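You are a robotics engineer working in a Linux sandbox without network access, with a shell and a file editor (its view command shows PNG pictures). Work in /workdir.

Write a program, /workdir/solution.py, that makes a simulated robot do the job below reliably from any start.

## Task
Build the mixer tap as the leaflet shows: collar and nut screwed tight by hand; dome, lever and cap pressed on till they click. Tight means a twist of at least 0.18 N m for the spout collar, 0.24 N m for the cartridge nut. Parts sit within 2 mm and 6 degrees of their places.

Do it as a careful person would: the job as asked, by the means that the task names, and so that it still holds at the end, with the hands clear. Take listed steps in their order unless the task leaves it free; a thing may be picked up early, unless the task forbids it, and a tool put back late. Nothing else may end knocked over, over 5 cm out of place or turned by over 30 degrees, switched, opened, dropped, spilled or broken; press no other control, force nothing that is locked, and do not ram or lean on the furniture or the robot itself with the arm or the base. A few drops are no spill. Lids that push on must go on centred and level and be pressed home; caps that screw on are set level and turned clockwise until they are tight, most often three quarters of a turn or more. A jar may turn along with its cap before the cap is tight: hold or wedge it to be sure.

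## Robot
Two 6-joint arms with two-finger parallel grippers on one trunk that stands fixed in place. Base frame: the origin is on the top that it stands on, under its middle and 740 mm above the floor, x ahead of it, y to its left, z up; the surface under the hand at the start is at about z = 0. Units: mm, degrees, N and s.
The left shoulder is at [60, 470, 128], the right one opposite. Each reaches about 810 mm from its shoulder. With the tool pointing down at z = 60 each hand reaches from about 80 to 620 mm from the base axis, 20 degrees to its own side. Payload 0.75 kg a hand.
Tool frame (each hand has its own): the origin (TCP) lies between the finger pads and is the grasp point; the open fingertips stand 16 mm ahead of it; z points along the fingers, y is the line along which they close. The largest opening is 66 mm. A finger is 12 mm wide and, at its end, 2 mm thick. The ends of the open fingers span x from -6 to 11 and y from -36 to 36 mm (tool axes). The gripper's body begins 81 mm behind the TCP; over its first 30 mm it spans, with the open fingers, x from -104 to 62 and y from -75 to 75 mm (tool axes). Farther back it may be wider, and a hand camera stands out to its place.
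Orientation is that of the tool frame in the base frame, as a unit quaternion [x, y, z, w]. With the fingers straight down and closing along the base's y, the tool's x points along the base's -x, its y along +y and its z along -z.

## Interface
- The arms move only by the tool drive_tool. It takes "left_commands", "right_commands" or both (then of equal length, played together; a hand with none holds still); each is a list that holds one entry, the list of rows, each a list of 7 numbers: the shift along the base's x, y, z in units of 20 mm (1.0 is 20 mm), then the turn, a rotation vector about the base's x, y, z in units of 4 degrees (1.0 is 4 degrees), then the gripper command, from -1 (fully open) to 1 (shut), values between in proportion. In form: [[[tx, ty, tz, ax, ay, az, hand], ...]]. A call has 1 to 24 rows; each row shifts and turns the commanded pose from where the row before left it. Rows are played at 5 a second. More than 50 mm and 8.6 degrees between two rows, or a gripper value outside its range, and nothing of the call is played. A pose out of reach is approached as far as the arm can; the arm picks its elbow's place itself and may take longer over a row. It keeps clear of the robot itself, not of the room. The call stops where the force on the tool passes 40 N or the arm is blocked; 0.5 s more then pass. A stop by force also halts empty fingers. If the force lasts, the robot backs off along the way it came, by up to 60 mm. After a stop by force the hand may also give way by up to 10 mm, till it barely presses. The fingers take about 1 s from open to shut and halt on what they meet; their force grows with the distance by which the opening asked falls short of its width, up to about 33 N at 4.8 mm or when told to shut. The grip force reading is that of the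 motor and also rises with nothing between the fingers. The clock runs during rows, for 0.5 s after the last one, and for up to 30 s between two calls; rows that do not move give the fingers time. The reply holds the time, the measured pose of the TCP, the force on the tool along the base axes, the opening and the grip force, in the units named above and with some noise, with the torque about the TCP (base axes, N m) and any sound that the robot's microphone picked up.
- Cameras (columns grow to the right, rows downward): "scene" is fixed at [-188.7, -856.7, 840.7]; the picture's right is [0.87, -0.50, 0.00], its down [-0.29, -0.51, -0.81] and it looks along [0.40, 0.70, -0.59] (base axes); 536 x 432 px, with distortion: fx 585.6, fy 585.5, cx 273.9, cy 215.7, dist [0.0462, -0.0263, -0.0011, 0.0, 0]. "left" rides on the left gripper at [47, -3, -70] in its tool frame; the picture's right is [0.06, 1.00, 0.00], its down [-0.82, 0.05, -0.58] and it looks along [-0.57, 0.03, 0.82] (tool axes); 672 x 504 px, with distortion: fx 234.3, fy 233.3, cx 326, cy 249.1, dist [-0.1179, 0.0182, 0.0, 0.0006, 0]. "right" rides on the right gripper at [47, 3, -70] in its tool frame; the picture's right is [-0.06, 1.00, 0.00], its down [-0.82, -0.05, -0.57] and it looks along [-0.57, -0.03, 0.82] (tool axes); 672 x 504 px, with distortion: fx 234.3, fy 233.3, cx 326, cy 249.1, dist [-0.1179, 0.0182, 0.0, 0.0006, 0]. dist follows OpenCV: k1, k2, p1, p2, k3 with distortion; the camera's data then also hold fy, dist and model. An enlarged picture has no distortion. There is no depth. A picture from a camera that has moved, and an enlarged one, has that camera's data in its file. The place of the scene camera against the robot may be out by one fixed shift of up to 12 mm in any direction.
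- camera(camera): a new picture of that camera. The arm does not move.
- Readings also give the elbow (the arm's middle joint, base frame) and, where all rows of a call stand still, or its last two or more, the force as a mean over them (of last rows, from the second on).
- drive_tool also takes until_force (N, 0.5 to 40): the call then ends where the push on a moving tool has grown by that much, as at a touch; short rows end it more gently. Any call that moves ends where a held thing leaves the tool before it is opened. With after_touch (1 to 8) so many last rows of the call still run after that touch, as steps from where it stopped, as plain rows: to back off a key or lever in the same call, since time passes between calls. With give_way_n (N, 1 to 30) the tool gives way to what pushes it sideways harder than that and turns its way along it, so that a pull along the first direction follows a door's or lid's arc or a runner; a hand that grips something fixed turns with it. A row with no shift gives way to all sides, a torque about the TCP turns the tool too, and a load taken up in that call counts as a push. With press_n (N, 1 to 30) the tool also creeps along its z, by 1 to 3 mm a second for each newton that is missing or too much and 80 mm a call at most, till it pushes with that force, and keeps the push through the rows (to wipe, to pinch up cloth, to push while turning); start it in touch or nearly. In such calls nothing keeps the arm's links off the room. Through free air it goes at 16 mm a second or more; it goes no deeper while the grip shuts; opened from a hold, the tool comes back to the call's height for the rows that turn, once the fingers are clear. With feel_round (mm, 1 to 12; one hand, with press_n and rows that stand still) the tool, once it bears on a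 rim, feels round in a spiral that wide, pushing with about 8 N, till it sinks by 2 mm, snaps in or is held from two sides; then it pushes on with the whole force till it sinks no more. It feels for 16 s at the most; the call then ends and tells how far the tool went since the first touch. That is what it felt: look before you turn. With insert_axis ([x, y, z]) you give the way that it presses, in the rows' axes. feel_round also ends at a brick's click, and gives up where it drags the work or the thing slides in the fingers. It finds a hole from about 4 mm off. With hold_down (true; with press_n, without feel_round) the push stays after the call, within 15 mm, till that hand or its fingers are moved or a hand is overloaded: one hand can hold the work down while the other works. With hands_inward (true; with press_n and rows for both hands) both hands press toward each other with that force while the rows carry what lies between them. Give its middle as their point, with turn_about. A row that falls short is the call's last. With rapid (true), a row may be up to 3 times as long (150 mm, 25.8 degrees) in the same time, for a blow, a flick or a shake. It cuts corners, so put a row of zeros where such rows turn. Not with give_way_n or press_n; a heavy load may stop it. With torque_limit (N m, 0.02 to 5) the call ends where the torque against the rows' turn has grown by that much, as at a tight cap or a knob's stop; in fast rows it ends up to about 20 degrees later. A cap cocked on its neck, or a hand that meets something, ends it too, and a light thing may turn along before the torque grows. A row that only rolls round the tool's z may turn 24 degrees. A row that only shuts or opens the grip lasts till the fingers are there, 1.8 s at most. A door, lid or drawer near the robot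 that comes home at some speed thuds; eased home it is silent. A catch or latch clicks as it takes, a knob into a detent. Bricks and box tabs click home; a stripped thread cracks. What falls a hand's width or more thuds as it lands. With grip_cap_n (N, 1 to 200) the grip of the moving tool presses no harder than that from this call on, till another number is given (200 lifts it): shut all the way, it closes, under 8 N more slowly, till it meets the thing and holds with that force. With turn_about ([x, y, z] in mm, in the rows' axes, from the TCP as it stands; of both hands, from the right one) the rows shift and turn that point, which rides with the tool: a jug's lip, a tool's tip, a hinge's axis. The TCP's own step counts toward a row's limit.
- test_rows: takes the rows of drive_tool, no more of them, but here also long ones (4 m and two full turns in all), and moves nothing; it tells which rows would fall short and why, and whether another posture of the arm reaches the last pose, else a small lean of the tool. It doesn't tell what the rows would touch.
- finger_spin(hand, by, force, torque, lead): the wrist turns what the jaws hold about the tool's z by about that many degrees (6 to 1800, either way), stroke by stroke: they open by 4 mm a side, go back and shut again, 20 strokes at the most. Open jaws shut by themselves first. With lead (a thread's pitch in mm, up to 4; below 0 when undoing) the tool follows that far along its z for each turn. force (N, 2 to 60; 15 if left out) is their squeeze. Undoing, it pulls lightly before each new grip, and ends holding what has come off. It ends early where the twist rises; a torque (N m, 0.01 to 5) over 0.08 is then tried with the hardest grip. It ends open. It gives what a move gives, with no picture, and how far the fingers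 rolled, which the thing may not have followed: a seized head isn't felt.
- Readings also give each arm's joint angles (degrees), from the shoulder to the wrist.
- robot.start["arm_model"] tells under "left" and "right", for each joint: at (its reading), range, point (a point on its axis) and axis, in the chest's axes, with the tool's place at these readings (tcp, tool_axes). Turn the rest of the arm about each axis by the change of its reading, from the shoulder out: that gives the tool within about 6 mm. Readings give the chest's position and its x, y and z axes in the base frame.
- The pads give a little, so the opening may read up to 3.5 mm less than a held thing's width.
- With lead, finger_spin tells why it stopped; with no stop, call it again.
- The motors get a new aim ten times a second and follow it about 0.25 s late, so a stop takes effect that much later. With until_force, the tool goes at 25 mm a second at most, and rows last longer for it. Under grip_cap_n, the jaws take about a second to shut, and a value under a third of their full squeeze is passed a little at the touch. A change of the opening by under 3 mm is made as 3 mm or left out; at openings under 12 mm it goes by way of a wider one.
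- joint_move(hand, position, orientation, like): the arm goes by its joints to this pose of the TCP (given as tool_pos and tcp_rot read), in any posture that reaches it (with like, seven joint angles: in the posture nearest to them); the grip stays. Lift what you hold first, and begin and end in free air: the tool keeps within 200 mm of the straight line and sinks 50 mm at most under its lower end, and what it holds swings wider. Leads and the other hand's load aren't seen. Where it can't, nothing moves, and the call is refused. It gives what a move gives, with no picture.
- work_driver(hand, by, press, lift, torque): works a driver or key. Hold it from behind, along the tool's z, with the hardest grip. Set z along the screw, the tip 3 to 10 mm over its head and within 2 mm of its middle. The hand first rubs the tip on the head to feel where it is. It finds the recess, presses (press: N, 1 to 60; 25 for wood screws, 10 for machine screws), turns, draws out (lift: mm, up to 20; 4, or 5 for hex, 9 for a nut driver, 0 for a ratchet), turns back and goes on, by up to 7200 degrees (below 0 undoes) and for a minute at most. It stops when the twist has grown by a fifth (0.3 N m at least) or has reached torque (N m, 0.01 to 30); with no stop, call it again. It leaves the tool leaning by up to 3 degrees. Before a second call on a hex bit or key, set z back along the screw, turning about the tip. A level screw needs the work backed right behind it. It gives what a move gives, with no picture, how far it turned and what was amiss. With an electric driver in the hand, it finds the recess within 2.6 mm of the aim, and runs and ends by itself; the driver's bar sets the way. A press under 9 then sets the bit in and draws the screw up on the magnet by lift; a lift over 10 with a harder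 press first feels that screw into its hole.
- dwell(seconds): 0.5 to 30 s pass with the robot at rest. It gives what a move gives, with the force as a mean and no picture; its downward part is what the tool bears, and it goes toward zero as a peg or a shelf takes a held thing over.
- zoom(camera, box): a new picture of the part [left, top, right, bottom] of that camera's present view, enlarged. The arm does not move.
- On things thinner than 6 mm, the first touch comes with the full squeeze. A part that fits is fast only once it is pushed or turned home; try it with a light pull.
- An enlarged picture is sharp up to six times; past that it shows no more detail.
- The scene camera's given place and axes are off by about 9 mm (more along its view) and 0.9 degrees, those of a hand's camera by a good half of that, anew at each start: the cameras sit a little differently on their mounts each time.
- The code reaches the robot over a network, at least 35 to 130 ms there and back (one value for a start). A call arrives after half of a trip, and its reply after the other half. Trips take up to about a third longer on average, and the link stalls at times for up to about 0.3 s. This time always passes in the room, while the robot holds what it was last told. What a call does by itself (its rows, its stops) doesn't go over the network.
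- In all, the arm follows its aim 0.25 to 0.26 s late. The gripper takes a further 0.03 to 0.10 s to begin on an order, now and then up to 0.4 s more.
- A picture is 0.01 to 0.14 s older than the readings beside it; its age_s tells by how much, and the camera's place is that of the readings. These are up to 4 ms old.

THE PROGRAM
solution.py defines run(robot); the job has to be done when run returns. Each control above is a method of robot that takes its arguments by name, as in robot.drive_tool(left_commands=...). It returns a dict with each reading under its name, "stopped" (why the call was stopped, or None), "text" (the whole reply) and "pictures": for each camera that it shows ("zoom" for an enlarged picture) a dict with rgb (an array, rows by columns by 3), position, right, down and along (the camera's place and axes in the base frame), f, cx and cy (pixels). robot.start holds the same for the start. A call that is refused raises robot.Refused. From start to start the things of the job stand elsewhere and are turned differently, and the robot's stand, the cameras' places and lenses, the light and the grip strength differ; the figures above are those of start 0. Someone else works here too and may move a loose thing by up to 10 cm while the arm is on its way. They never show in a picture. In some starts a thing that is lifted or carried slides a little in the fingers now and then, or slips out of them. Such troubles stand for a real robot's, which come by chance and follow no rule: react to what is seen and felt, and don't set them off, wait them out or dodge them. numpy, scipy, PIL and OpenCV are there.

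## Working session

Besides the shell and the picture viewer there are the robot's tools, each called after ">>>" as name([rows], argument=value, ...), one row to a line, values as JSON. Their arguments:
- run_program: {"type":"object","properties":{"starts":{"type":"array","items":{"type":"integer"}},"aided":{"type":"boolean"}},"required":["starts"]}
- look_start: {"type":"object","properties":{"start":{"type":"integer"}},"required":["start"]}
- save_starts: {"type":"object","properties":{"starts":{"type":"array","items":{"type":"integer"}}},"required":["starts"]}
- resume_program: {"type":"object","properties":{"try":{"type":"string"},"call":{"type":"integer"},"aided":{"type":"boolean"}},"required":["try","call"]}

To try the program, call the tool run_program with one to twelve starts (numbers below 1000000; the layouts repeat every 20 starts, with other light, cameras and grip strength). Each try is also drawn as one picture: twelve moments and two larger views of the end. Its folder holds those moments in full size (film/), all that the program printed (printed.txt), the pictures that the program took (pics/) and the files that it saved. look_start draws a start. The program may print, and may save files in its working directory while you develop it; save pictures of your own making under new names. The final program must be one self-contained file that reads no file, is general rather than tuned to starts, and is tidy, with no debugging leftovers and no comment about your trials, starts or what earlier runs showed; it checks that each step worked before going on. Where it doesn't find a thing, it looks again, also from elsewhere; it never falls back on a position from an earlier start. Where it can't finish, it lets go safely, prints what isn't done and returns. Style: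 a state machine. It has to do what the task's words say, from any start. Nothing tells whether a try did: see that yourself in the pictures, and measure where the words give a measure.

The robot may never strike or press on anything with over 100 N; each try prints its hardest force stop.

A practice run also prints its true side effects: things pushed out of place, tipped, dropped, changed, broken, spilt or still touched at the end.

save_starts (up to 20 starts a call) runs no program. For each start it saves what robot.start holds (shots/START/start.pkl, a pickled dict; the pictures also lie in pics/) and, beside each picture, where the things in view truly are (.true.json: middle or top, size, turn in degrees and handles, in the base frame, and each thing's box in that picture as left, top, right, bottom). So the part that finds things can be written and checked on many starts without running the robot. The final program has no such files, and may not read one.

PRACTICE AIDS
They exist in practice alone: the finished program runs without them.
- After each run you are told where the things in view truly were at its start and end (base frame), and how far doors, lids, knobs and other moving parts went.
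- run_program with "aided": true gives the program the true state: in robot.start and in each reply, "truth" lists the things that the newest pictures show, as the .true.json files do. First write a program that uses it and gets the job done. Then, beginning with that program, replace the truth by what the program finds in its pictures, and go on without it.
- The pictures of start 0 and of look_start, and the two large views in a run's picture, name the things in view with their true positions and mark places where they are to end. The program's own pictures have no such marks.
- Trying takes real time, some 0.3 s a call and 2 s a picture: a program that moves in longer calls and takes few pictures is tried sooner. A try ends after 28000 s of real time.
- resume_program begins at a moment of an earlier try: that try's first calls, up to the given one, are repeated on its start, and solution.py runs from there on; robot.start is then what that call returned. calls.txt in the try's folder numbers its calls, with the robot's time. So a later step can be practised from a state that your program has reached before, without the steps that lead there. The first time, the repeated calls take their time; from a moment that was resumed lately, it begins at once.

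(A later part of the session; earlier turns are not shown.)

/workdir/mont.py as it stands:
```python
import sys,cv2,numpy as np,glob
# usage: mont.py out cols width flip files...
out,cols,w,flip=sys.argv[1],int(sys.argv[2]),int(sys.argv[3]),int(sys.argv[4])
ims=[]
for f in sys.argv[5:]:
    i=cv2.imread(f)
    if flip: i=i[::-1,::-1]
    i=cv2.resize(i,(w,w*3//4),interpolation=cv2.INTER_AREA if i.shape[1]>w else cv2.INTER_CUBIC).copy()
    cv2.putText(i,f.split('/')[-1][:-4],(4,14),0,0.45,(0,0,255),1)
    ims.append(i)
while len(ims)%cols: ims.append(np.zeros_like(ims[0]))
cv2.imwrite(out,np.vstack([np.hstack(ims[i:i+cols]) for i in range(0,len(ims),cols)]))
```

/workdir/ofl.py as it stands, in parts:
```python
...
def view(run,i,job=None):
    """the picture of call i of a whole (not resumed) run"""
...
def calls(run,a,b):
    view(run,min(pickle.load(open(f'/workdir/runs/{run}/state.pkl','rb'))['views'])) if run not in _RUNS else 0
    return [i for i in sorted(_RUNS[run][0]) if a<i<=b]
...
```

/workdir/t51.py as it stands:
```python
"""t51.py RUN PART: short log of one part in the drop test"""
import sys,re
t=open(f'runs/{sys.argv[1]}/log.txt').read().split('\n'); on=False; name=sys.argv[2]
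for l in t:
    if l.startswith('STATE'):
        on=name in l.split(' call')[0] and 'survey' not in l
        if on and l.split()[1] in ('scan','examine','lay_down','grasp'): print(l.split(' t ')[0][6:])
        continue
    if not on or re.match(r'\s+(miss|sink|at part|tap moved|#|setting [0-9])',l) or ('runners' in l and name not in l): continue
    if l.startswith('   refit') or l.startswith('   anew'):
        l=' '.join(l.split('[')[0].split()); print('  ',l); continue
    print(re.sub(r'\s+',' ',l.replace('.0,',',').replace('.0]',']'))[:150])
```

View /workdir/v/m.png

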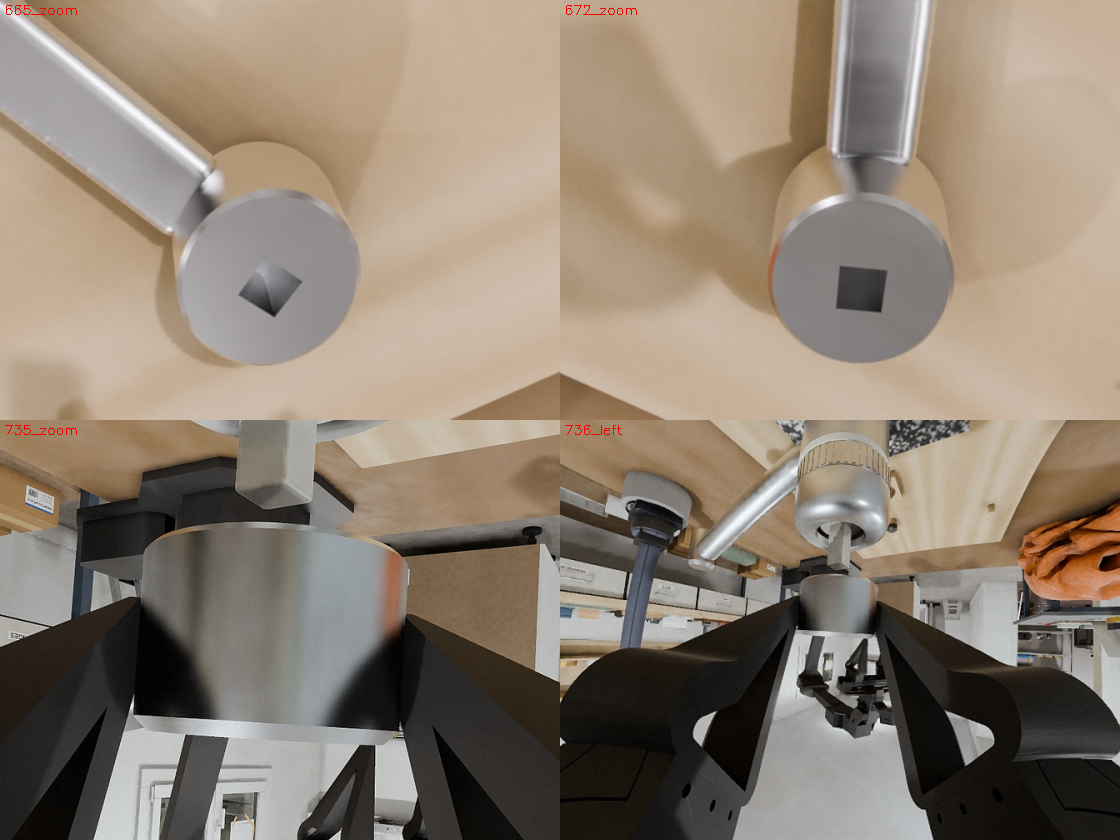

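```bash
cd /workdir; cat src/f_survey.py; sed -n '1,190p' src/g_shape.py
```

```text
# ---------------------------------------------------------------- finding the tap and calibrating on it

SURVEY = [(0, 30, 0, 330), (45, 40, 25, 300), (-35, 45, -20, 290),
          (-45, 10, 30, 260), (10, 5, -35, 290), (55, 12, -10, 250)]    # yaw, lean, roll, distance


def bearing(arm, place):
    return heading(place - arm.shoulder)


def rest_posture(arm):
    """Up near the shoulder, out of the other arm's way."""
    yaw = 0.55 * bearing(arm, np.zeros(3))
    return arm.posture(pose(arm.shoulder * [1, 1, 0] + 270 * along(yaw) + 250 * Z, hand_axes(yaw, 10)))


def is_parked(arm):
    return np.abs(rest_posture(arm) - arm.q).max() < 8


def park(arm):
    if not is_parked(arm):
        arm.travel(rest_posture(arm), rest=0)


def survey_views(arm, target):
    """Pictures of a place from well above it, with the wrist turned this way and that."""
    views, inward = [], -np.sign(bearing(arm, target))
    for yaw, lean, roll, distance in SURVEY:
        for ease in range(0, 30, 5):
            T = arm.facing(target, distance, bearing(arm, target) + inward * yaw * (1 - ease / 60), lean + ease, roll)
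            q = arm.posture(raised(T, max(0, 215 - T[2, 3])))
            if q is not None and arm.route(q) is not None:
                arm.travel(q, rest=5)
                views.append(arm.picture())
                break
    return views


def survey(rig):
    """Finds the tap, and learns where each hand and its camera truly are."""
    unseen = box([-200, -450, 0], [200, 450, 110]), box([-120, -150, 0], [120, 150, 175]), box([210, -450, 0], [600, 450, 290])
    views = []
    for target in ([0, 0, SLAB_TOP], [-60, 110, SLAB_TOP], [-60, -110, SLAB_TOP]):
        with rig.wary_of(*unseen):
            for arm in rig.arms:
                park(arm.other)
                views += survey_views(arm, np.array(target))
        if calibrate_on_slab(rig, views):
            rig.solids["board"] = [box([*-BOARD_HALF, 0], [*BOARD_HALF, BOARD_TOP])]
            rig.solids["slab"] = [box([*-SLAB_HALF, 0], [*SLAB_HALF, SLAB_TOP])]
            rig.solids["column"] = [drum(26, SLAB_TOP, 90), drum(22.5, 90, COLUMN_TOP)]
            return
    raise Setback("the tap body was not found")


def calibrate_on_slab(rig, views):
    for arm in rig.arms:
        own = [view for view in views if view.arm is arm]
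        lit = blur(np.sort([view.grey for view in own], 0)[-2], 1) > 75 if len(own) > 1 else False
        for view in own:
            view.T = arm.tool_at(view.q) @ arm.mount
            view.free = cv2.erode(np.uint8(lit), np.ones((7, 7)), borderValue=0)
    if not rig.slab.learn(views):
        return False
    for arm in rig.arms:
        for _ in range(2):
            own = [view for view in views if view.arm is arm]
            arm.sightings = [(view.q, view.T) for view in own if rig.slab.locate(view, 24) is not None]
            if len(arm.sightings) < 2 or arm.calibrate() > 0.5:
                return False
            for view in own:
                view.T = arm.tool_at(view.q) @ arm.mount
                view.free = clear_of_fingers(view, arm.tool_at(view.q), OPEN, 1.0)
        tones = np.vstack([view.read(view.tones, pixels)[view.shows(pixels)]
                           for view in own for pixels in [view.pixels(rig.slab.grid[8:-8:4, 8:-8:4])]])
        arm.white = float(np.median(tones[:, 0] - tones[:, 2]))
    return all(len(arm.sightings) >= 5 for arm in rig.arms)


def follow_tap(rig, view):
    """Moves the frame along with the tap, if this picture shows enough of the slab; gives the frame's change."""
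    believed, top = view.T, COLUMN_TOP * Z
    for turn in (0, 10, -10, 20, -20, 30, -30):
        view.T = turned(believed, turn * Z, np.zeros(3))
        if rig.slab.locate(view, 24) is not None:
            break
    else:
        view.T = believed
        say('   slab not made out')
        return pose()
    error = view.T @ inverse(believed)
    change = pose((carry(error, top) - top) * [1, 1, 0], rot(heading(error[:3, 0]) * Z))
    say('   tap moved', change[:2, 3], round(heading(error[:3, 0]), 2), 'tilt', rotvec(error[:3, :3])[:2], 'dz', round((carry(error, top) - top)[2], 2))
    rig.tap_moved(change)
    view.T = change @ believed
    return change


# ---------------------------------------------------------------- fitting a part's edges to pictures

class Shape:
    """The edges of a part: a turned body (its section as radius, height) and rods or bars on it."""

    def __init__(self, section, extras=(), skip=()):
        self.section, self.extras = np.array(section, float), list(extras)
        runs = np.roll(self.section, -1, 0) - self.section
        bends = np.array([between(np.r_[a, 0], np.r_[b, 0]) for a, b in zip(np.roll(runs, 1, 0), runs)])
        self.circles = [(r, z) for (r, z), bend in zip(self.section, bends) if bend > 30 and r > 1 and (r, z) not in skip]
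        self.walls = [(a + share * run, unit([run[1], -run[0]])) for a, run in zip(self.section, runs) if run[1] > 0
                      for share in (np.arange(int(size(run) / 2.5) + 1) + 0.5) / (int(size(run) / 2.5) + 1)]
        self.radius, self.low, self.high = self.section[:, 0].max(), self.section[:, 1].min(), self.section[:, 1].max()
        body = np.zeros((int(10 * (self.high - self.low)) + 21, int(10 * self.radius) + 21), np.uint8)
        outline = np.round((self.section - [0, self.low]) * 10 + 10).astype(np.int32)
        self.body = cv2.erode(cv2.fillPoly(body, [outline], 1), np.ones((3, 3)))
        self.solids = [drum(self.radius, self.low, self.high)] + self.extras
        self.skin = np.vstack([solid.skin(10.0) for solid in self.solids])
        self.middle = (self.skin.min(0) + self.skin.max(0)) / 2
        self.core = (self.low + self.high) / 2 * Z
        self.reach = np.linalg.norm(self.skin - self.core, axis=1).max()
        self.hull = np.array([r * along(angle) + z * Z for r, z in self.section for angle in range(0, 360, 20)])
        rim = self.section[self.section[:, 1] == self.high, 0]
        wall = self.section[self.section[:, 0] > self.radius - 0.2, 1]
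        self.waist = (wall.min() + wall.max()) / 2 * Z
        # spots on the body and spots beside it, as seen from above and as seen along its x
        self.top = np.array([[r * along(angle) + self.high * Z for angle in range(0, 360, 20)]
                             for r in (max(rim.mean(), rim.max() - 3), self.radius + 4)])
        self.flank = np.array([[(0, side * r, z) for side in (-1, 1) for z in np.linspace(wall.min() + 2, wall.max() - 2, 9)]
                               for r in (0.6 * self.radius, self.radius + 5)])
        self.pivot = (self.high if self.high < 30 else self.core[2]) * Z
        self.turned = Shape(section, skip=skip) if extras else self
        self.sketches = {}

    def stepped(self, T, step):
        """A pose after a small shift and turn along the part's own axes."""
        return T @ shifted(turned(np.eye(4), step[3:], self.pivot), step[:3])

    def flipped(self, T):
        """The pose with the widest wall in the same place, but the other way up."""
        return T @ pose(2 * self.waist, rot(180 * X))

    def contains(self, points):
        row = np.clip((points[..., 2] - self.low) * 10 + 10.5, 0, self.body.shape[0] - 1).astype(int)
        column = np.clip(np.hypot(points[..., 0], points[..., 1]) * 10 + 10.5, 12, self.body.shape[1] - 1).astype(int)
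        return np.any([self.body[row, column] > 0] + [extra.distance(points) < -0.3 for extra in self.extras], 0)

    def edges(self, eye):
        """Points on the edges that show from an eye in the part's own frame, and their normals."""
        points, runs = [], []
        for r, z in self.circles:
            angles = np.radians(np.linspace(0, 360, int(2 * r) + 8, endpoint=False))
            points.append(np.c_[r * np.cos(angles), r * np.sin(angles), np.full_like(angles, z)])
            runs.append(np.c_[-np.sin(angles), np.cos(angles), 0 * angles])
        for (r, z), (out, up) in self.walls:
            cosine = (r - up * (eye[2] - z) / out) / (size(eye[:2]) + 1e-9)
            for angle in np.degrees(np.arccos(cosine)) * np.array([-1, 1]) if abs(cosine) < 1 else ():
                way = along(heading(eye) + angle)
                points.append([r * way + z * Z])
                runs.append([np.cross(out * way + up * Z, eye - r * way - z * Z)])
        for extra in self.extras:
            for a, b in extra.lines(eye):
                shares = np.linspace(0.04, 0.96, int(size(b - a) / 3) + 2)
                points.append(a + np.outer(shares, b - a))
                runs.append(np.tile(b - a, (len(shares), 1)))
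        points, runs = np.vstack(points), np.vstack(runs)
        rays = unit(eye - points)
        shown = ~self.contains(points[:, None] + rays[:, None] * np.geomspace(0.4, 90, 44)[:, None]).any(1)
        return points[shown], unit(np.cross(runs, rays))[shown]

    def sketch(self, eye):
        """Fewer and rougher edges of a turned body, which are kept for eyes at the same angle to it."""
        angle = 3 * round(between(eye - self.core, Z) / 3)
        if angle not in self.sketches:
            points, normals = self.edges(self.core + 350 * rot(angle * Y) @ Z)
            some = np.linspace(0, len(points) - 1, min(90, len(points))).astype(int)
            self.sketches[angle] = points[some], normals[some]
        R = rot(heading(eye) * Z)
        return [vectors @ R.T for vectors in self.sketches[angle]]


def visible_edges(shape, T, view, screens):
    """The part's edges that neither the fingers nor other solids hide from a view."""
    points, normals = shape.edges(carry(inverse(T), view.eye))
    points, normals = carry(T, points), normals @ T[:3, :3].T
    shown = view.shows(view.pixels(points))
    if screens:
        samples = points[:, None] + unit(view.eye - points)[:, None] * np.geomspace(2, 120, 24)[:, None]
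        for solid in screens:
            shown &= solid.distance(samples).min(1) > 0
    return points[shown], normals[shown]


def edge_strength(view, points, normals, offsets):
    """How sharp an edge the picture has at each offset along the normals, from 0 to 1."""
    runs = unit(np.cross(normals, view.eye - points))
    pixel = size(view.eye - points.mean(0)) / view.f[0]
    step = offsets[1] - offsets[0]
    extra = int(np.ceil(4 * pixel / step)) + 1
    line = points[:, None] + normals[:, None] * (offsets[0] + step * np.arange(-extra, len(offsets) + extra))[:, None]
    colours = sum(view.read(view.tones, view.pixels(line + runs[:, None] * s)) for s in (-0.8, -0.27, 0.27, 0.8)) / 4
    fine, broad = (gaussian_filter1d(colours, max(0.5, width * pixel / step), 1, order=1) for width in (0.7, 2.0))
    sharp = np.maximum(np.linalg.norm(fine, axis=-1) - np.linalg.norm(broad, axis=-1), 0)[:, extra:-extra] * pixel / step
    return sharp / (sharp + 0.012)


class Evidence:
    """The edges that pictures have near those of a part in a supposed pose."""

    def __init__(self, shape, views, T, span, screens):
        self.step = max(0.08, span / 50)
        self.offsets = np.arange(-span, span, self.step)
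        found = [(view, *visible_edges(shape, T, view, screens)) for view in views]
        found = [(points, normals, edge_strength(view, points, normals, self.offsets))
                 for view, points, normals in found if len(points) > 5]
        self.count = sum(len(points) for points, _, _ in found)
        if found:
            points, normals, self.strength = (np.vstack(column) for column in zip(*found))
            points, normals = carry(inverse(T), points) - shape.pivot, normals @ T[:3, :3]
            self.slopes = np.c_[normals, np.radians(np.cross(points, normals))]

    def _look_up(self, table, steps):
        cells = np.round((steps @ self.slopes.T - self.offsets[0]) / self.step).astype(int)
        return table[np.arange(self.count), np.clip(cells, 0, len(self.offsets) - 1)]

    def draw_in(self, steps, widths, before, spread):
        """Lets each of many small changes of the pose settle on the nearest edges."""
        squares = (self.slopes[:, :, None] * self.slopes[:, None]).reshape(-1, 36)
        for width in widths:
            mass, moment = (gaussian_filter1d(self.strength * factor, width / self.step, 1, mode="constant") * 2.5 * width
                            for factor in (1, self.offsets))
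            aims, weights = moment / (mass + 1e-9), mass / (mass + 0.08) / (3 * width) ** 2
            for _ in range(3):
                weight = self._look_up(weights, steps)
                pull = (weight * self._look_up(aims, steps)) @ self.slopes - before / spread ** 2
                steps = np.linalg.solve((weight @ squares).reshape(-1, 6, 6) + np.diag(spread ** -2), pull[..., None])[..., 0]
        return steps

    def scores(self, steps):
        near = maximum_filter1d(self.strength, 2 * round(0.3 / self.step) + 1, 1)
        return self._look_up(near, steps).mean(1) - near.mean() / 2


class Fit:
    """The pose near a guess at which a part's edges agree best with the pictures.

    spread tells how far off the guess may be along each of its own axes (mm) and about it (degrees).
    """

    def __init__(self, shape, views, guess, spread=(2, 2, 2, 3, 3, 3), screens=()):
        self.T, self.score, self.count = guess, 0.0, 0
        spread = np.array(spread, float)
        reach = spread[:3].max() + np.radians(spread[3:].max()) * shape.radius / 2
        evidence = Evidence(shape, views, guess, 2.5 * reach + 1.5, screens)
        if not evidence.count:
            return
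        chance, steps, best = np.random.default_rng(0), np.zeros((1, 6)), -np.inf
        for scatter, width in ((1.1, max(0.6, reach / 4)), (0.7, 0.7), (0.6, 0.5), (0.4, 0.5)):
            tries = steps[chance.integers(len(steps), size=160)] + chance.normal(size=(160, 6)) * spread * scatter
            steps = evidence.draw_in(np.vstack([steps, tries]), np.geomspace(width, 0.35, 3), np.zeros(6), 2 * spread)
            merits, kept = evidence.scores(steps) - 0.004 * np.square(steps / spread).sum(1), []
            for _ in range(6):
                kept.append(steps[merits.argmax()])
                merits[np.abs((steps - kept[-1]) @ evidence.slopes.T).mean(1) < 0.3] = -np.inf
            steps = np.array(kept)
        for total in steps[:3]:
            T = shape.stepped(guess, total)
            for widths in ((0.6, 0.45, 0.35), (0.3, 0.25)):
                close = Evidence(shape, views, T, 3.0, screens)
                if not close.count:
                    break
                step = close.draw_in(np.zeros((1, 6)), widths, total, 2 * spread)
                T, total, score = shape.stepped(T, step[0]), total + step[0], float(close.scores(step)[0])
            else:
                merit = score - 0.004 * np.square(total / spread).sum()
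                if merit > best:
                    self.T, self.score, self.count, best = T, score, close.count, merit


def pinpoint(shape, views, guess, screens):
    """The fit of a turned body from a rough guess."""
    fits = []
    for axis in directions(20, 20):
        T = guess @ turned(np.eye(4), rotvec(upright_to(axis)), shape.core)
        fits.append(Fit(shape.turned, views, T, (2.5, 2.5, 2.5, 7, 7, 0.01), screens))
        if fits[-1].score > 0.55:
            break
    return Fit(shape.turned, views, max(fits, key=lambda fit: fit.score).T, (1, 1, 1.5, 3, 3, 0.01), screens)
```

```bash
cd /workdir; sed -n '1,174p' src/b_slab.py
```

```text
# ---------------------------------------------------------------- the granite slab as a landmark

SLAB_TOP = 50.0
SLAB_HALF = np.array([75.0, 85.0])
DOTS = np.array([[-45.0, 50.0, SLAB_TOP], [-45.0, -50.0, SLAB_TOP]])
DOT_RADIUS = 8.0


def dot_colours(rgb):
    """How red and how blue each pixel is."""
    r, g, b = np.moveaxis(rgb.astype(np.float32), -1, 0)
    total = r + g + b + 30
    return (r - 2 * g + b) / total, (b - r) / total


def find_dots(view, around, reach):
    """The pixels of the red and the blue dot, searched for round a place; None if not both show."""
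    grid = level_grid(around[0] - reach, around[0] + reach, around[1] - reach, around[1] + reach, SLAB_TOP, 1.0)
    pixels = view.pixels(grid)
    colours = dot_colours(view.read(view.rgb, pixels))
    grey = view.read(view.grey, pixels)
    speckle = blur(np.abs(grey - blur(grey, 3)) / (blur(grey, 3) + 20), 10)
    found = []
    for colour in colours:
        score = blur(colour, 4) - blur(colour, 12)
        peaks = np.argwhere((score == cv2.dilate(score, np.ones((15, 15)))) & (score > 0.04))
        found.append([(score[tuple(p)], p) for p in peaks])
    pairs = [(min(a, b) * speckle[tuple((p + q) // 2)], p, q) for a, p in found[0] for b, q in found[1]
             if abs(size(p - q) - 100) < 16 and speckle[tuple((p + q) // 2)] > 0.04]
    if not pairs:
        return None
    middles = []
    for which, cell in enumerate(max(pairs, key=lambda pair: pair[0])[1:]):
        middle = grid[tuple(cell)]
        for _ in range(2):
            patch = middle + level_grid(-13, 13, -13, 13, 0, 0.25)
            pixels = view.pixels(patch)
            if not view.shows(pixels[20:-20, 20:-20]).all():
                return None
            r, g, b = np.moveaxis(view.read(view.rgb.astype(np.float32), pixels), -1, 0)
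            colour, radius = b - r if which else r - g, np.linalg.norm(patch - middle, axis=-1)
            inner, outer = np.median(colour[radius < 5]), np.median(colour[radius > 11])
            weight = np.clip(((colour - outer) / (inner - outer + 1e-6) - 0.3) / 0.4, 0, 1) * (radius < 12)
            if not 0.6 < weight.sum() / 16 / (np.pi * DOT_RADIUS ** 2) < 1.5:
                return None
            middle = (patch * weight[..., None]).sum((0, 1)) / weight.sum()
        middles.append(middle)
    return view.pixels(middles)


def fit_camera(view, points, pixels, prior):
    """Moves the view's camera till the points fall on their pixels; gives the misses in pixels."""
    step = descend(lambda x: (view.pixels(points, moved(view.T, x)) - pixels).ravel(),
                   np.repeat(prior, 3), (np.inf, 2.0, 1.0, 0.5, 0.3))
    view.T = moved(view.T, step)
    return np.linalg.norm(pixels - view.pixels(points), axis=1)


class Slab:
    """A map of the slab's speckles, learned at the start, that tells where a camera truly is."""

    CELL = 0.75

    def __init__(self):
        self.grid = level_grid(-SLAB_HALF[0], SLAB_HALF[0], -SLAB_HALF[1], SLAB_HALF[1], SLAB_TOP, self.CELL)
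        self.image = self.known = None

    @staticmethod
    def _speckles(view, grid):
        grey = view.read(view.grey, view.pixels(grid), cv2.INTER_CUBIC)
        grey = grey - blur(grey, 6)
        return grey / np.sqrt(blur(grey * grey, 6) + 9)

    def _open_to(self, view):
        """The cells that neither the fingers nor the column hide."""
        seen = view.shows(view.pixels(self.grid))
        for height in np.arange(SLAB_TOP, min(166, view.eye[2]), 6):
            share = (height - SLAB_TOP) / (view.eye[2] - SLAB_TOP)
            crossing = self.grid + share * (view.eye - self.grid)
            seen &= np.hypot(crossing[..., 0], crossing[..., 1]) > 32 - 6 * (height > 95)
        return seen

    def draw(self, views):
        images = np.array([self._speckles(view, self.grid) for view in views])
        weights = np.array([self._open_to(view) * (view.eye[2] - SLAB_TOP) ** 2
                            / np.linalg.norm(self.grid - view.eye, axis=-1) ** 4 for view in views])
        self.known = weights.sum(0) > 0
        self.image = ((images * weights).sum(0) / (weights.sum(0) + 1e-15)).astype(np.float32)

    def _match(self, view, reach, step, least):
        """Points of the map and the pixels where the view shows them."""
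        half, margin = 12, (reach + 0.01) * self.CELL
        grid = level_grid(-SLAB_HALF[0] - margin, SLAB_HALF[0] + margin,
                          -SLAB_HALF[1] - margin, SLAB_HALF[1] + margin, SLAB_TOP, self.CELL)
        image = self._speckles(view, grid)
        points, seen = [], []
        for i in range(half + 3, self.image.shape[0] - half - 3, step):
            for j in range(half + 3, self.image.shape[1] - half - 3, step):
                rows, columns = slice(i - half, i + half + 1), slice(j - half, j + half + 1)
                if not self.known[rows, columns].all():
                    continue
                window = image[i - half:i + half + 1 + 2 * reach, j - half:j + half + 1 + 2 * reach]
                score = cv2.matchTemplate(window, self.image[rows, columns], cv2.TM_CCOEFF_NORMED)
                peak = summit(score) if score.max() > least else None
                if peak is not None:
                    points.append(self.grid[i, j])
                    seen.append(grid[i, j] + np.r_[peak, 0] * self.CELL)
        return np.reshape(points, (-1, 3)), np.reshape(seen, (-1, 3))

    def locate(self, view, reach=12):
        """Corrects the view's pose; gives the matched points and pixels, or None if too few show."""
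        guess = view.T
        points, seen = self._match(view, reach, 16, 0.55)
        if len(points) >= 8:
            _, agree = cv2.estimateAffine2D(points[:, :2].copy(), seen[:, :2].copy(), ransacReprojThreshold=2.0)
            agree = np.zeros(len(points), bool) if agree is None else agree.ravel() > 0
            points, seen = points[agree], seen[agree]
        for _ in range(2):
            if len(points) >= 8:
                fit_camera(view, points, view.pixels(seen), (0.02, 0.06))
                points, seen = self._match(view, 3, 12, 0.65)
        if len(points) >= 25:
            pixels = view.pixels(seen)
            good = fit_camera(view, points, pixels, (0.005, 0.015)) < 0.5
            if good.sum() >= 25 and np.linalg.svd(points[good] - points[good].mean(0))[1][1] > 100:
                return points[good], pixels[good]
        view.T = guess
        return None

    def learn(self, views):
        """Makes the map from views whose poses are rough, and finds their true poses with it."""
        dots = {view: find_dots(view, DOTS.mean(0), 150) for view in views}
        dots = {view: pixels for view, pixels in dots.items() if pixels is not None}
        for view, pixels in dots.items():
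            fit_camera(view, DOTS, pixels, (0.02, 0.15))
        for first in sorted(dots, key=lambda view: -self._open_to(view).mean() * unit(view.eye - SLAB_TOP * Z)[2]):
            for _ in range(2):
                self.draw([first])
                matches = {view: self.locate(view, 24) for view in dots}
                matches = {view: match for view, match in matches.items() if match is not None}
                if len(matches) < 4 or first not in matches:
                    break
                self._adjust(first, matches, dots)
            else:
                self.draw(list(matches))
                return True
        return False

    @staticmethod
    def _adjust(first, matches, dots):
        """Fits all cameras at once; the map's points stay on the rays of the first one."""
        views = list(matches)
        rays = {view: (matches[view][0] - first.eye) @ first.T[:3, :3] for view in views}

        def misses(view, x):
            T, anchor = moved(view.T, x[:6]), moved(first.T, x[6:])
            ray = rays[view] @ anchor[:3, :3].T
            points = anchor[:3, 3] + ray * ((SLAB_TOP - anchor[2, 3]) / ray[:, 2:])
            return np.r_[view.pixels(points, T) - matches[view][1], view.pixels(DOTS, T) - dots[view]].ravel()

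        for soft in (np.inf, np.inf, 1.0, 0.4, 0.2, 0.2):
            blocks, values = [], []
            for k, view in enumerate(views):
                now, slopes = linearised(lambda x: misses(view, x), np.zeros(12))
                weight = 1 / np.sqrt(1 + (now / soft) ** 2)
                block = np.zeros((len(now), len(views), 6))
                block[:, k] += slopes[:, :6]
                block[:, views.index(first)] += slopes[:, 6:]
                blocks.append(block.reshape(len(now), -1) * weight[:, None])
                values.append(-now * weight)
            for view, step in zip(views, solve(np.vstack(blocks), np.concatenate(values), 0.003).reshape(-1, 6)):
                view.T = moved(view.T, step)
```

```bash
cd /workdir; export OMP_NUM_THREADS=1 OPENBLAS_NUM_THREADS=1; python t38.py cap 037 | cut -c1-200; python t51.py 037_start240 cap | tail -42 | cut -c1-150; python - <<'E'
import glob,re,collections
C=collections.Counter()
for d in glob.glob('/workdir/runs/03[127]_start*'):
    st=None
    for l in open(d+'/log.txt'):
        if l.startswith('STATE'): st=' '.join(l.split(' call')[0].split()[1:-1])
        if 'slab not made' in l: C[st,0]+=1
        if 'tap moved' in l: C[st,1]+=1
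print([(k[0],v,C[k[0],1]) for k,v in C.items() if k[1]==0])
E
```

```text
037 240 FAIL r -60 45 err(1.0,1.6,-0.8) yaw119/-174 tilt0/0 H(-1.0,-0.8,217.7) (-1.0,-0.9,214.7|0) (-0.6,-0.5,214.7|4) (-0.2,0.1,215.0|4) (0.0,0.8,215.0|7) W(-0.4,0.6,215.1) W(-0.7,0.5,215.1)
037 240 FAIL r -60 45 err(0.8,1.8,0.2) yaw119/-174 tilt0/1 H(-0.7,-1.0,217.2) (-0.8,-0.9,215.0|1) (-0.7,-0.6,214.6|3) (-0.6,-0.3,214.6|7) W(-0.5,-0.5,214.5) W(-0.5,-0.5,214.4)
037 240 FAIL r -60 45 err(0.9,1.8,0.1) yaw119/-173 tilt0/1 H(-0.4,-0.4,217.1) (-0.7,-0.6,214.6|1) (-0.3,-0.4,214.8|2) (-0.1,-0.5,214.7|5) (-0.2,-0.6,214.6|5) (-0.4,-0.8,214.2|7) W(-0.4,-0.9,214.1) W(-
037 240 FAIL r -60 45 err(0.9,0.9,-0.2) yaw119/-174 tilt0/1 H(-0.6,-0.7,217.8) (-0.4,-1.0,215.3|0) (-0.4,-0.6,214.7|1) (-0.4,-0.8,214.3|4) (-0.3,-0.8,214.3|5) (-0.4,-0.8,214.2|7) W(-0.5,-0.9,214.1) W(
037 241 ok   r 92 30 err(0.3,0.4,-0.6) yaw-50/-50 tilt1/0 H(0.1,-1.0,216.4) (-0.2,-1.0,214.0|-0) (-0.5,-0.7,212.6|-1) (-0.5,-0.6,212.3|3) (-0.3,-0.5,212.3|3) (-0.4,-0.6,212.4|5) (-0.3,-0.6,212.3|7)
037 243 ok   r 51 15 err(-1.0,-0.4,-0.4) yaw3/3 tilt1/1 H(-0.2,-0.3,217.3) (0.3,-0.1,213.4|1) (0.3,-0.5,211.5|2) (0.3,-0.7,211.5|4) (0.5,-0.4,211.4|5) (0.6,-0.6,211.4|6)
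037 246 ok   r -14 25 err(1.6,1.2,-0.8) yaw55/52 tilt0/0 H(-0.9,-0.3,217.0) (-1.1,-0.6,214.2|1) (-0.9,-0.6,214.2|2) (-1.1,-1.1,213.8|4) (-1.1,-1.3,211.5|4) (-1.1,-1.2,211.3|6) (-1.0,-1.1,211.4|6)
037 247 ok   r -18 30 err(1.0,1.7,0.2) yaw73/73 tilt0/0 H(-0.5,-0.7,217.5) (-0.3,0.0,215.8|1) (-0.4,-0.2,214.1|2) (-0.4,-0.6,213.7|2) (-0.2,-1.3,213.4|1) (-0.6,-1.1,211.5|3) (-0.6,-1.1,211.5|5)
037 249 FAIL r -21 25 err(0.1,1.1,-0.9) yaw62/63 tilt1/1 H(-0.6,0.0,217.3) (-0.2,0.1,214.6|4) (0.1,-0.2,214.2|5) (0.1,-0.5,214.4|6) W(-0.1,-0.8,214.2) W(-0.2,-0.9,214.0)
037 249 ok   r -21 25 err(0.6,1.1,-0.7) yaw62/63 tilt0/1 H(-0.7,-0.3,216.5) (-0.2,-0.5,215.1|4) (-0.3,-0.8,214.7|3) (-0.5,-0.8,214.3|7) W(-0.6,-1.2,213.9) W(-1.0,-1.4,212.2) (-0.9,-1.2,212.0|6)
037 250 ok   r -20 30 err(0.6,1.1,-0.6) yaw76/76 tilt0/0 H(-0.4,-0.7,217.5) (-0.3,-0.7,213.9|1) (-0.2,-0.7,213.8|3) (-0.4,-0.8,213.7|3) (-0.2,-0.9,211.6|4) (-0.2,-0.9,211.5|5) (-0.1,-0.9,211.4|7)
037 251 ok   r -15 25 err(-0.5,0.1,-0.1) yaw73/74 tilt0/0 H(-0.6,-0.3,216.9) (-0.5,-0.6,213.2|0) (-0.6,-0.6,211.5|1) (-0.5,-0.7,211.4|2) (-0.6,-0.7,211.4|4) (-0.5,-0.7,211.4|5) (-0.6,-0.8,211.2|7)
 located 0.6 [ -1.15 -0.89 5.29 179.95 -0.08 0.29] [(np.float64(0.8), array([-171., -260., 7.])), (np.float64(0.71), array([-164., -260., 8.]))]
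 part [-168.4 -256.64 9.89] tilt 179.8 yaw -0.0 truth d [-0.8 1.6 1.5] tilt 161 yaw -166.0 open 66.0
grasp cap right call 756
SETBACK cap grasp no hand can take it as it lies
examine cap right call 758
 runners cap [(0.83, [-170, -254, 7], 0), (0.74, [-164, -260, 8], 38), (0.72, [-164, -253, 8], 38)]
 sides [-168. -256. 7.] 180 [(0.64, 93), (0.71, 93), (0.64, 94)]
 sides [-168. -256. 4.] 3 [(0.46, 72), (0.5, 72), (0.48, 73)]
 sides [-166. -256. 4.] 38 [(0.4, 68), (0.39, 81), (0.38, 72)]
 sides [-167. -255. 5.] 43 [(0.44, 73), (0.47, 73), (0.38, 71)]
 sides [-169. -254. 4.] 40 [(0.41, 80), (0.48, 69), (0.4, 72)]
 sides [-168. -256. 5.] 30 [(0.39, 81), (0.4, 75), (0.37, 80)]
 sides [-168. -256. 7.] 179 [(0.65, 93), (0.71, 93), (0.64, 94)]
 sides [-168. -256. 7.] 178 [(0.64, 93), (0.71, 93), (0.64, 94)]
 sides [-168. -256. 4.] 1 [(0.48, 72), (0.5, 72), (0.48, 73)]
 located 0.6 [-0.04 -0.29 -0.03 -0.02 -0.11 0. ] [(np.float64(0.83), array([-171., -254., 7.])), (np.float64(0.74), array([-165., -260., 8.]))]
 part [-168.44 -256.93 9.86] tilt 179.7 yaw -0.0 truth d [-0.8 1.9 1.5] tilt 161 yaw -166.0 open 66.0
grasp cap right call 768
 plan right yaw -15 lean 50 pad [ 0.03 0.01 -0.3 ]
   refit cap 0.6 95
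   refit cap 0.62 72
 part [-169.88 -255.57 30.41] tilt 179.2 yaw -0.0 truth d [-0.3 -0.4 -0. ] tilt 180 yaw -164.0 open 17.6
 setting inf 175
lay_down cap right call 784
 place [ -80. -320. 21.4] [ 0.5 -0.87 0. ] [-0.22 -0.13 -0.97]
   refit cap 0.62 72
 part [ -80.85 -320.57 44.3 ] tilt 89.6 yaw -149.1 truth d [-2.3 -0.3 -1.1] tilt 89 yaw -61.0 open 17.6
examine cap right call 794
 runners cap [(0.68, [-78, -325, 20], 13), (0.61, [-78, -322, 20], 38), (0.59, [-80, -327, 20], 38)]
 sides [ -79. -324. 21.] 90 [(0.65, 98), (0.67, 83), (0.65, 94)]
 sides [ -77. -326. 19.] 25 [(0.43, 69), (0.58, 73), (0.32, 72)]
 sides [ -79. -324. 21.] 33 [(0.5, 74), (0.46, 68), (0.32, 73)]
 sides [ -78. -326. 19.] 26 [(0.42, 72), (0.43, 79), (0.35, 69)]
 sides [ -78. -325. 20.] 42 [(0.43, 71), (0.5, 76), (0.38, 73)]
 sides [ -79. -324. 19.] 22 [(0.41, 77), (0.38, 72), (0.31, 72)]
 sides [ -76. -324. 19.] 71 [(0.43, 80), (0.45, 80), (0.32, 73)]
 sides [ -79. -324. 21.] 90 [(0.65, 97), (0.68, 81), (0.66, 95)]
 sides [ -78. -326. 21.] 90 [(0.58, 81), (0.5, 97), (0.41, 87)]
 located 0.6 [ -0.63 -0.93 -0.4 35.22 -58.4 0.04] [(np.float64(0.68), array([ -78., -325., 20.])), (np.float64(0.61), array([ -78., -322., 20.]))]
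 part [ -80.85 -321.87 21.88] tilt 90.6 yaw 30.1 truth d [-1.5 -0.1 -0.7] tilt 90 yaw -61.0 open 66.0
real 2733 cpu 239

[('bring cartridge', 16, 15), ('inspect lever', 4, 24), ('bring cap', 7, 27), ('inspect cap', 3, 31), ('inspect cartridge', 7, 37), ('bring lever', 38, 35), ('bring upper slide ring', 2, 31), ('bring collar', 1, 32), ('bring dome', 1, 29), ('bring lower slide ring', 3, 48)]
```

```bash
cd /workdir; awk '/STATE examine lower/{f=1} f{print}' runs/037_start245/log.txt | cut -c1-170 | head -48
```

```text
STATE examine lower slide ring left call 53 t 118.5 real 202
   examined 0.46 283 [ 0.51 -3.57 -4.1   0.45  0.31 -0.  ]
   as collar 0.45
   part [ 22.26 265.68  21.9 ] tilt 0.5 yaw -0.0 truth d [-12.3   4.3   2.6] tilt 0 yaw -90.0 open 66.0
STATE grasp lower slide ring left call 55 t 139.9 real 219
   plan left yaw 4 lean 35 pad [ 0.  -0.   2.5]
   refit lower slide ring 0.39 285 [ 0.37  1.05  4.83 -0.28 -0.27 -0.  ]
   anew 0.43 284 [-2.47  1.05  5.94 -0.44 -1.23 -0.01]
        miss [-0.34 -1.48 -5.71] side 1.36
        miss [-0.19 -1.09 -1.12] side 0.96
        miss [ 0.27 -0.73  0.21] side 0.38
   at part [ 0.25 -0.7   0.2  -0.16 -0.1  -0.02] [-1.   1.9  1.9]
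   refit lower slide ring 0.44 203 [-1.54  1.73  3.53 -0.01 -2.42 -0.01]
   anew 0.57 174 [-8.45 -0.53  7.06 -0.06  0.2   0.  ]
   part [ 10.51 267.13  54.62] tilt 0.5 yaw 0.2 truth d [ -1.5   3.9 -11.1] tilt 0 yaw -90.0 open 50.4
STATE bring lower slide ring left call 65 t 159.7 real 245
   setting 0.3 -65
   tap moved [ 3.75 -7.83] -0.1 tilt [0.04 0.06] dz -2.06
   refit lower slide ring 0.61 172 [-0.14  0.45  0.6   0.04  0.02 -0.  ]
   part [  2.49  -7.38 174.57] tilt 0.3 yaw -65.7 truth d [  0.5   1.4 -10.1] tilt 1 yaw -156.0 open 50.4
STATE insert lower slide ring left call 69 t 169.9 real 260
        miss [-1.79 -0.89 -7.66] side 2.03
        miss [-1.63 -0.99 -7.45] side 1.94
        miss [ 0.45  0.68 -5.16] side -0.7
        miss [ 0.21  1.29 -3.37] side -0.8
        miss [0.13 1.38 0.08] side -0.78
        miss [ 1.43 -1.9  -3.73] side -0.32
        miss [ 1.13 -1.02 -3.58] side -0.49
        miss [ 0.81 -0.67  0.13] side -0.39
        miss [-9.36 -1.95 -8.36] side 9.17
        miss [-9.18 -3.59 -7.3 ] side 9.8
        miss [-9.06 -3.99 -7.04] side 9.89
        miss [-8.86 -4.25 -7.07] side 9.84
        miss [-8.67 -4.57 -7.11] side 9.82
        miss [-8.46 -4.78 -7.22] side 9.74
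        miss [-8.29 -4.98 -7.25] side 9.69
        miss [ 0.98  0.36 -7.21] side -1.01
        miss [ 0.8   1.18 -6.82] side -1.24
        miss [ 0.61  1.55 -6.71] side -1.25
        miss [ 0.54  1.67 -6.66] side -1.26
        miss [ 0.57  1.65 -6.47] side -1.28
        miss [ 0.64  1.45 -6.33] side -1.24
        miss [ 0.65  1.61 -6.26] side -1.33
        miss [ 1.64  0.17 -5.55] side -1.5
        miss [ 1.23  0.69 -5.45] side -1.39
        miss [ 0.46  1.43 -5.07] side -1.08
        miss [-0.17  2.11 -4.58] side -0.85
   # 106 drive_tool stops so far: 1, the hardest at 42 N | stopped in row 3 (left hand): the force on the tool passed its limit at 42 N (the readings are from after the s
```

```bash
cd /workdir; export OMP_NUM_THREADS=1 OPENBLAS_NUM_THREADS=1; head -40 runs/037_start245/log.txt | cut -c1-200; cat > t61.py <<'E'
from ofl import *
import sys
run=sys.argv[1]
fs=[view(run,i).file for i in calls(run,int(sys.argv[2]),int(sys.argv[3]))]
print(calls(run,int(sys.argv[2]),int(sys.argv[3])))
os.system(f'python mont.py v/m.png {sys.argv[4]} {sys.argv[5]} 0 '+' '.join(fs))
E
python t61.py 037_start245 53 69 3 420
```

```text
will drop ['none']
STATE survey lower slide ring left call 0 t 0.0 real 0
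STATE scan lower slide ring left call 32 t 73.9 real 78
    runners cartridge [(0.23, [226.0, -214.0, 19.0], 87), (0.22, [173.0, -212.0, 53.0], 0), (0.19, [205.0, -214.0, 41.0], 0)]
    runners nut [(0.28, [136.0, -73.0, 28.0], 13), (0.21, [134.0, -73.0, 31.0], 25), (0.2, [136.0, -71.0, 29.0], 25)]
    runners cap [(0.69, [-46.0, -254.0, 31.0], 0), (0.35, [38.0, -269.0, 27.0], 0), (0.31, [34.0, -124.0, 27.0], 0)]
    runners spout [(0.53, [55.0, 164.0, 58.0], 13), (0.45, [58.0, 160.0, 58.0], 13), (0.19, [94.0, 341.0, 50.0], 13)]
    runners lower slide ring [(0.72, [22.0, 269.0, 29.0], 0), (0.69, [112.0, 265.0, 27.0], 0), (0.57, [-194.0, 143.0, 25.0], 0)]
    runners upper slide ring [(0.69, [112.0, 265.0, 27.0], 0), (0.57, [-194.0, 143.0, 25.0], 0), (0.41, [29.0, -127.0, 27.0], 0)]
    runners dome [(0.57, [31.0, -130.0, 27.0], 13), (0.46, [25.0, -133.0, 32.0], 25), (0.44, [-202.0, 139.0, 20.0], 25)]
    runners collar [(0.63, [-197.0, 142.0, 14.0], 13), (0.49, [-194.0, 142.0, 17.0], 25), (0.36, [-190.0, 146.0, 17.0], 25)]
    runners lever [(0.49, [74.0, -270.0, 44.0], 13), (0.49, [80.0, -268.0, 23.0], 25), (0.44, [73.0, -265.0, 31.0], 25)]
    runners nest [(0.33, [-26.0, -158.0, 16.0], 0), (0.22, [152.0, -53.0, 16.0], 0), (0.2, [164.0, 151.0, 16.0], 0)]
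STATE choose lower slide ring left call 53 t 118.5 real 202
STATE examine lower slide ring left call 53 t 118.5 real 202
   examined 0.46 283 [ 0.51 -3.57 -4.1   0.45  0.31 -0.  ]
   as collar 0.45
   part [ 22.26 265.68  21.9 ] tilt 0.5 yaw -0.0 truth d [-12.3   4.3   2.6] tilt 0 yaw -90.0 open 66.0
STATE grasp lower slide ring left call 55 t 139.9 real 219
   plan left yaw 4 lean 35 pad [ 0.  -0.   2.5]
   refit lower slide ring 0.39 285 [ 0.37  1.05  4.83 -0.28 -0.27 -0.  ]
   anew 0.43 284 [-2.47  1.05  5.94 -0.44 -1.23 -0.01]
        miss [-0.34 -1.48 -5.71] side 1.36
        miss [-0.19 -1.09 -1.12] side 0.96
        miss [ 0.27 -0.73  0.21] side 0.38
   at part [ 0.25 -0.7   0.2  -0.16 -0.1  -0.02] [-1.   1.9  1.9]
   refit lower slide ring 0.44 203 [-1.54  1.73  3.53 -0.01 -2.42 -0.01]
   anew 0.57 174 [-8.45 -0.53  7.06 -0.06  0.2   0.  ]
   part [ 10.51 267.13  54.62] tilt 0.5 yaw 0.2 truth d [ -1.5   3.9 -11.1] tilt 0 yaw -90.0 open 50.4
STATE bring lower slide ring left call 65 t 159.7 real 245
   setting 0.3 -65
   tap moved [ 3.75 -7.83] -0.1 tilt [0.04 0.06] dz -2.06
   refit lower slide ring 0.61 172 [-0.14  0.45  0.6   0.04  0.02 -0.  ]
   part [  2.49  -7.38 174.57] tilt 0.3 yaw -65.7 truth d [  0.5   1.4 -10.1] tilt 1 yaw -156.0 open 50.4
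STATE insert lower slide ring left call 69 t 169.9 real 260
        miss [-1.79 -0.89 -7.66] side 2.03
        miss [-1.63 -0.99 -7.45] side 1.94
        miss [ 0.45  0.68 -5.16] side -0.7
        miss [ 0.21  1.29 -3.37] side -0.8
        miss [0.13 1.38 0.08] side -0.78
[55, 57, 65, 68, 69]
```

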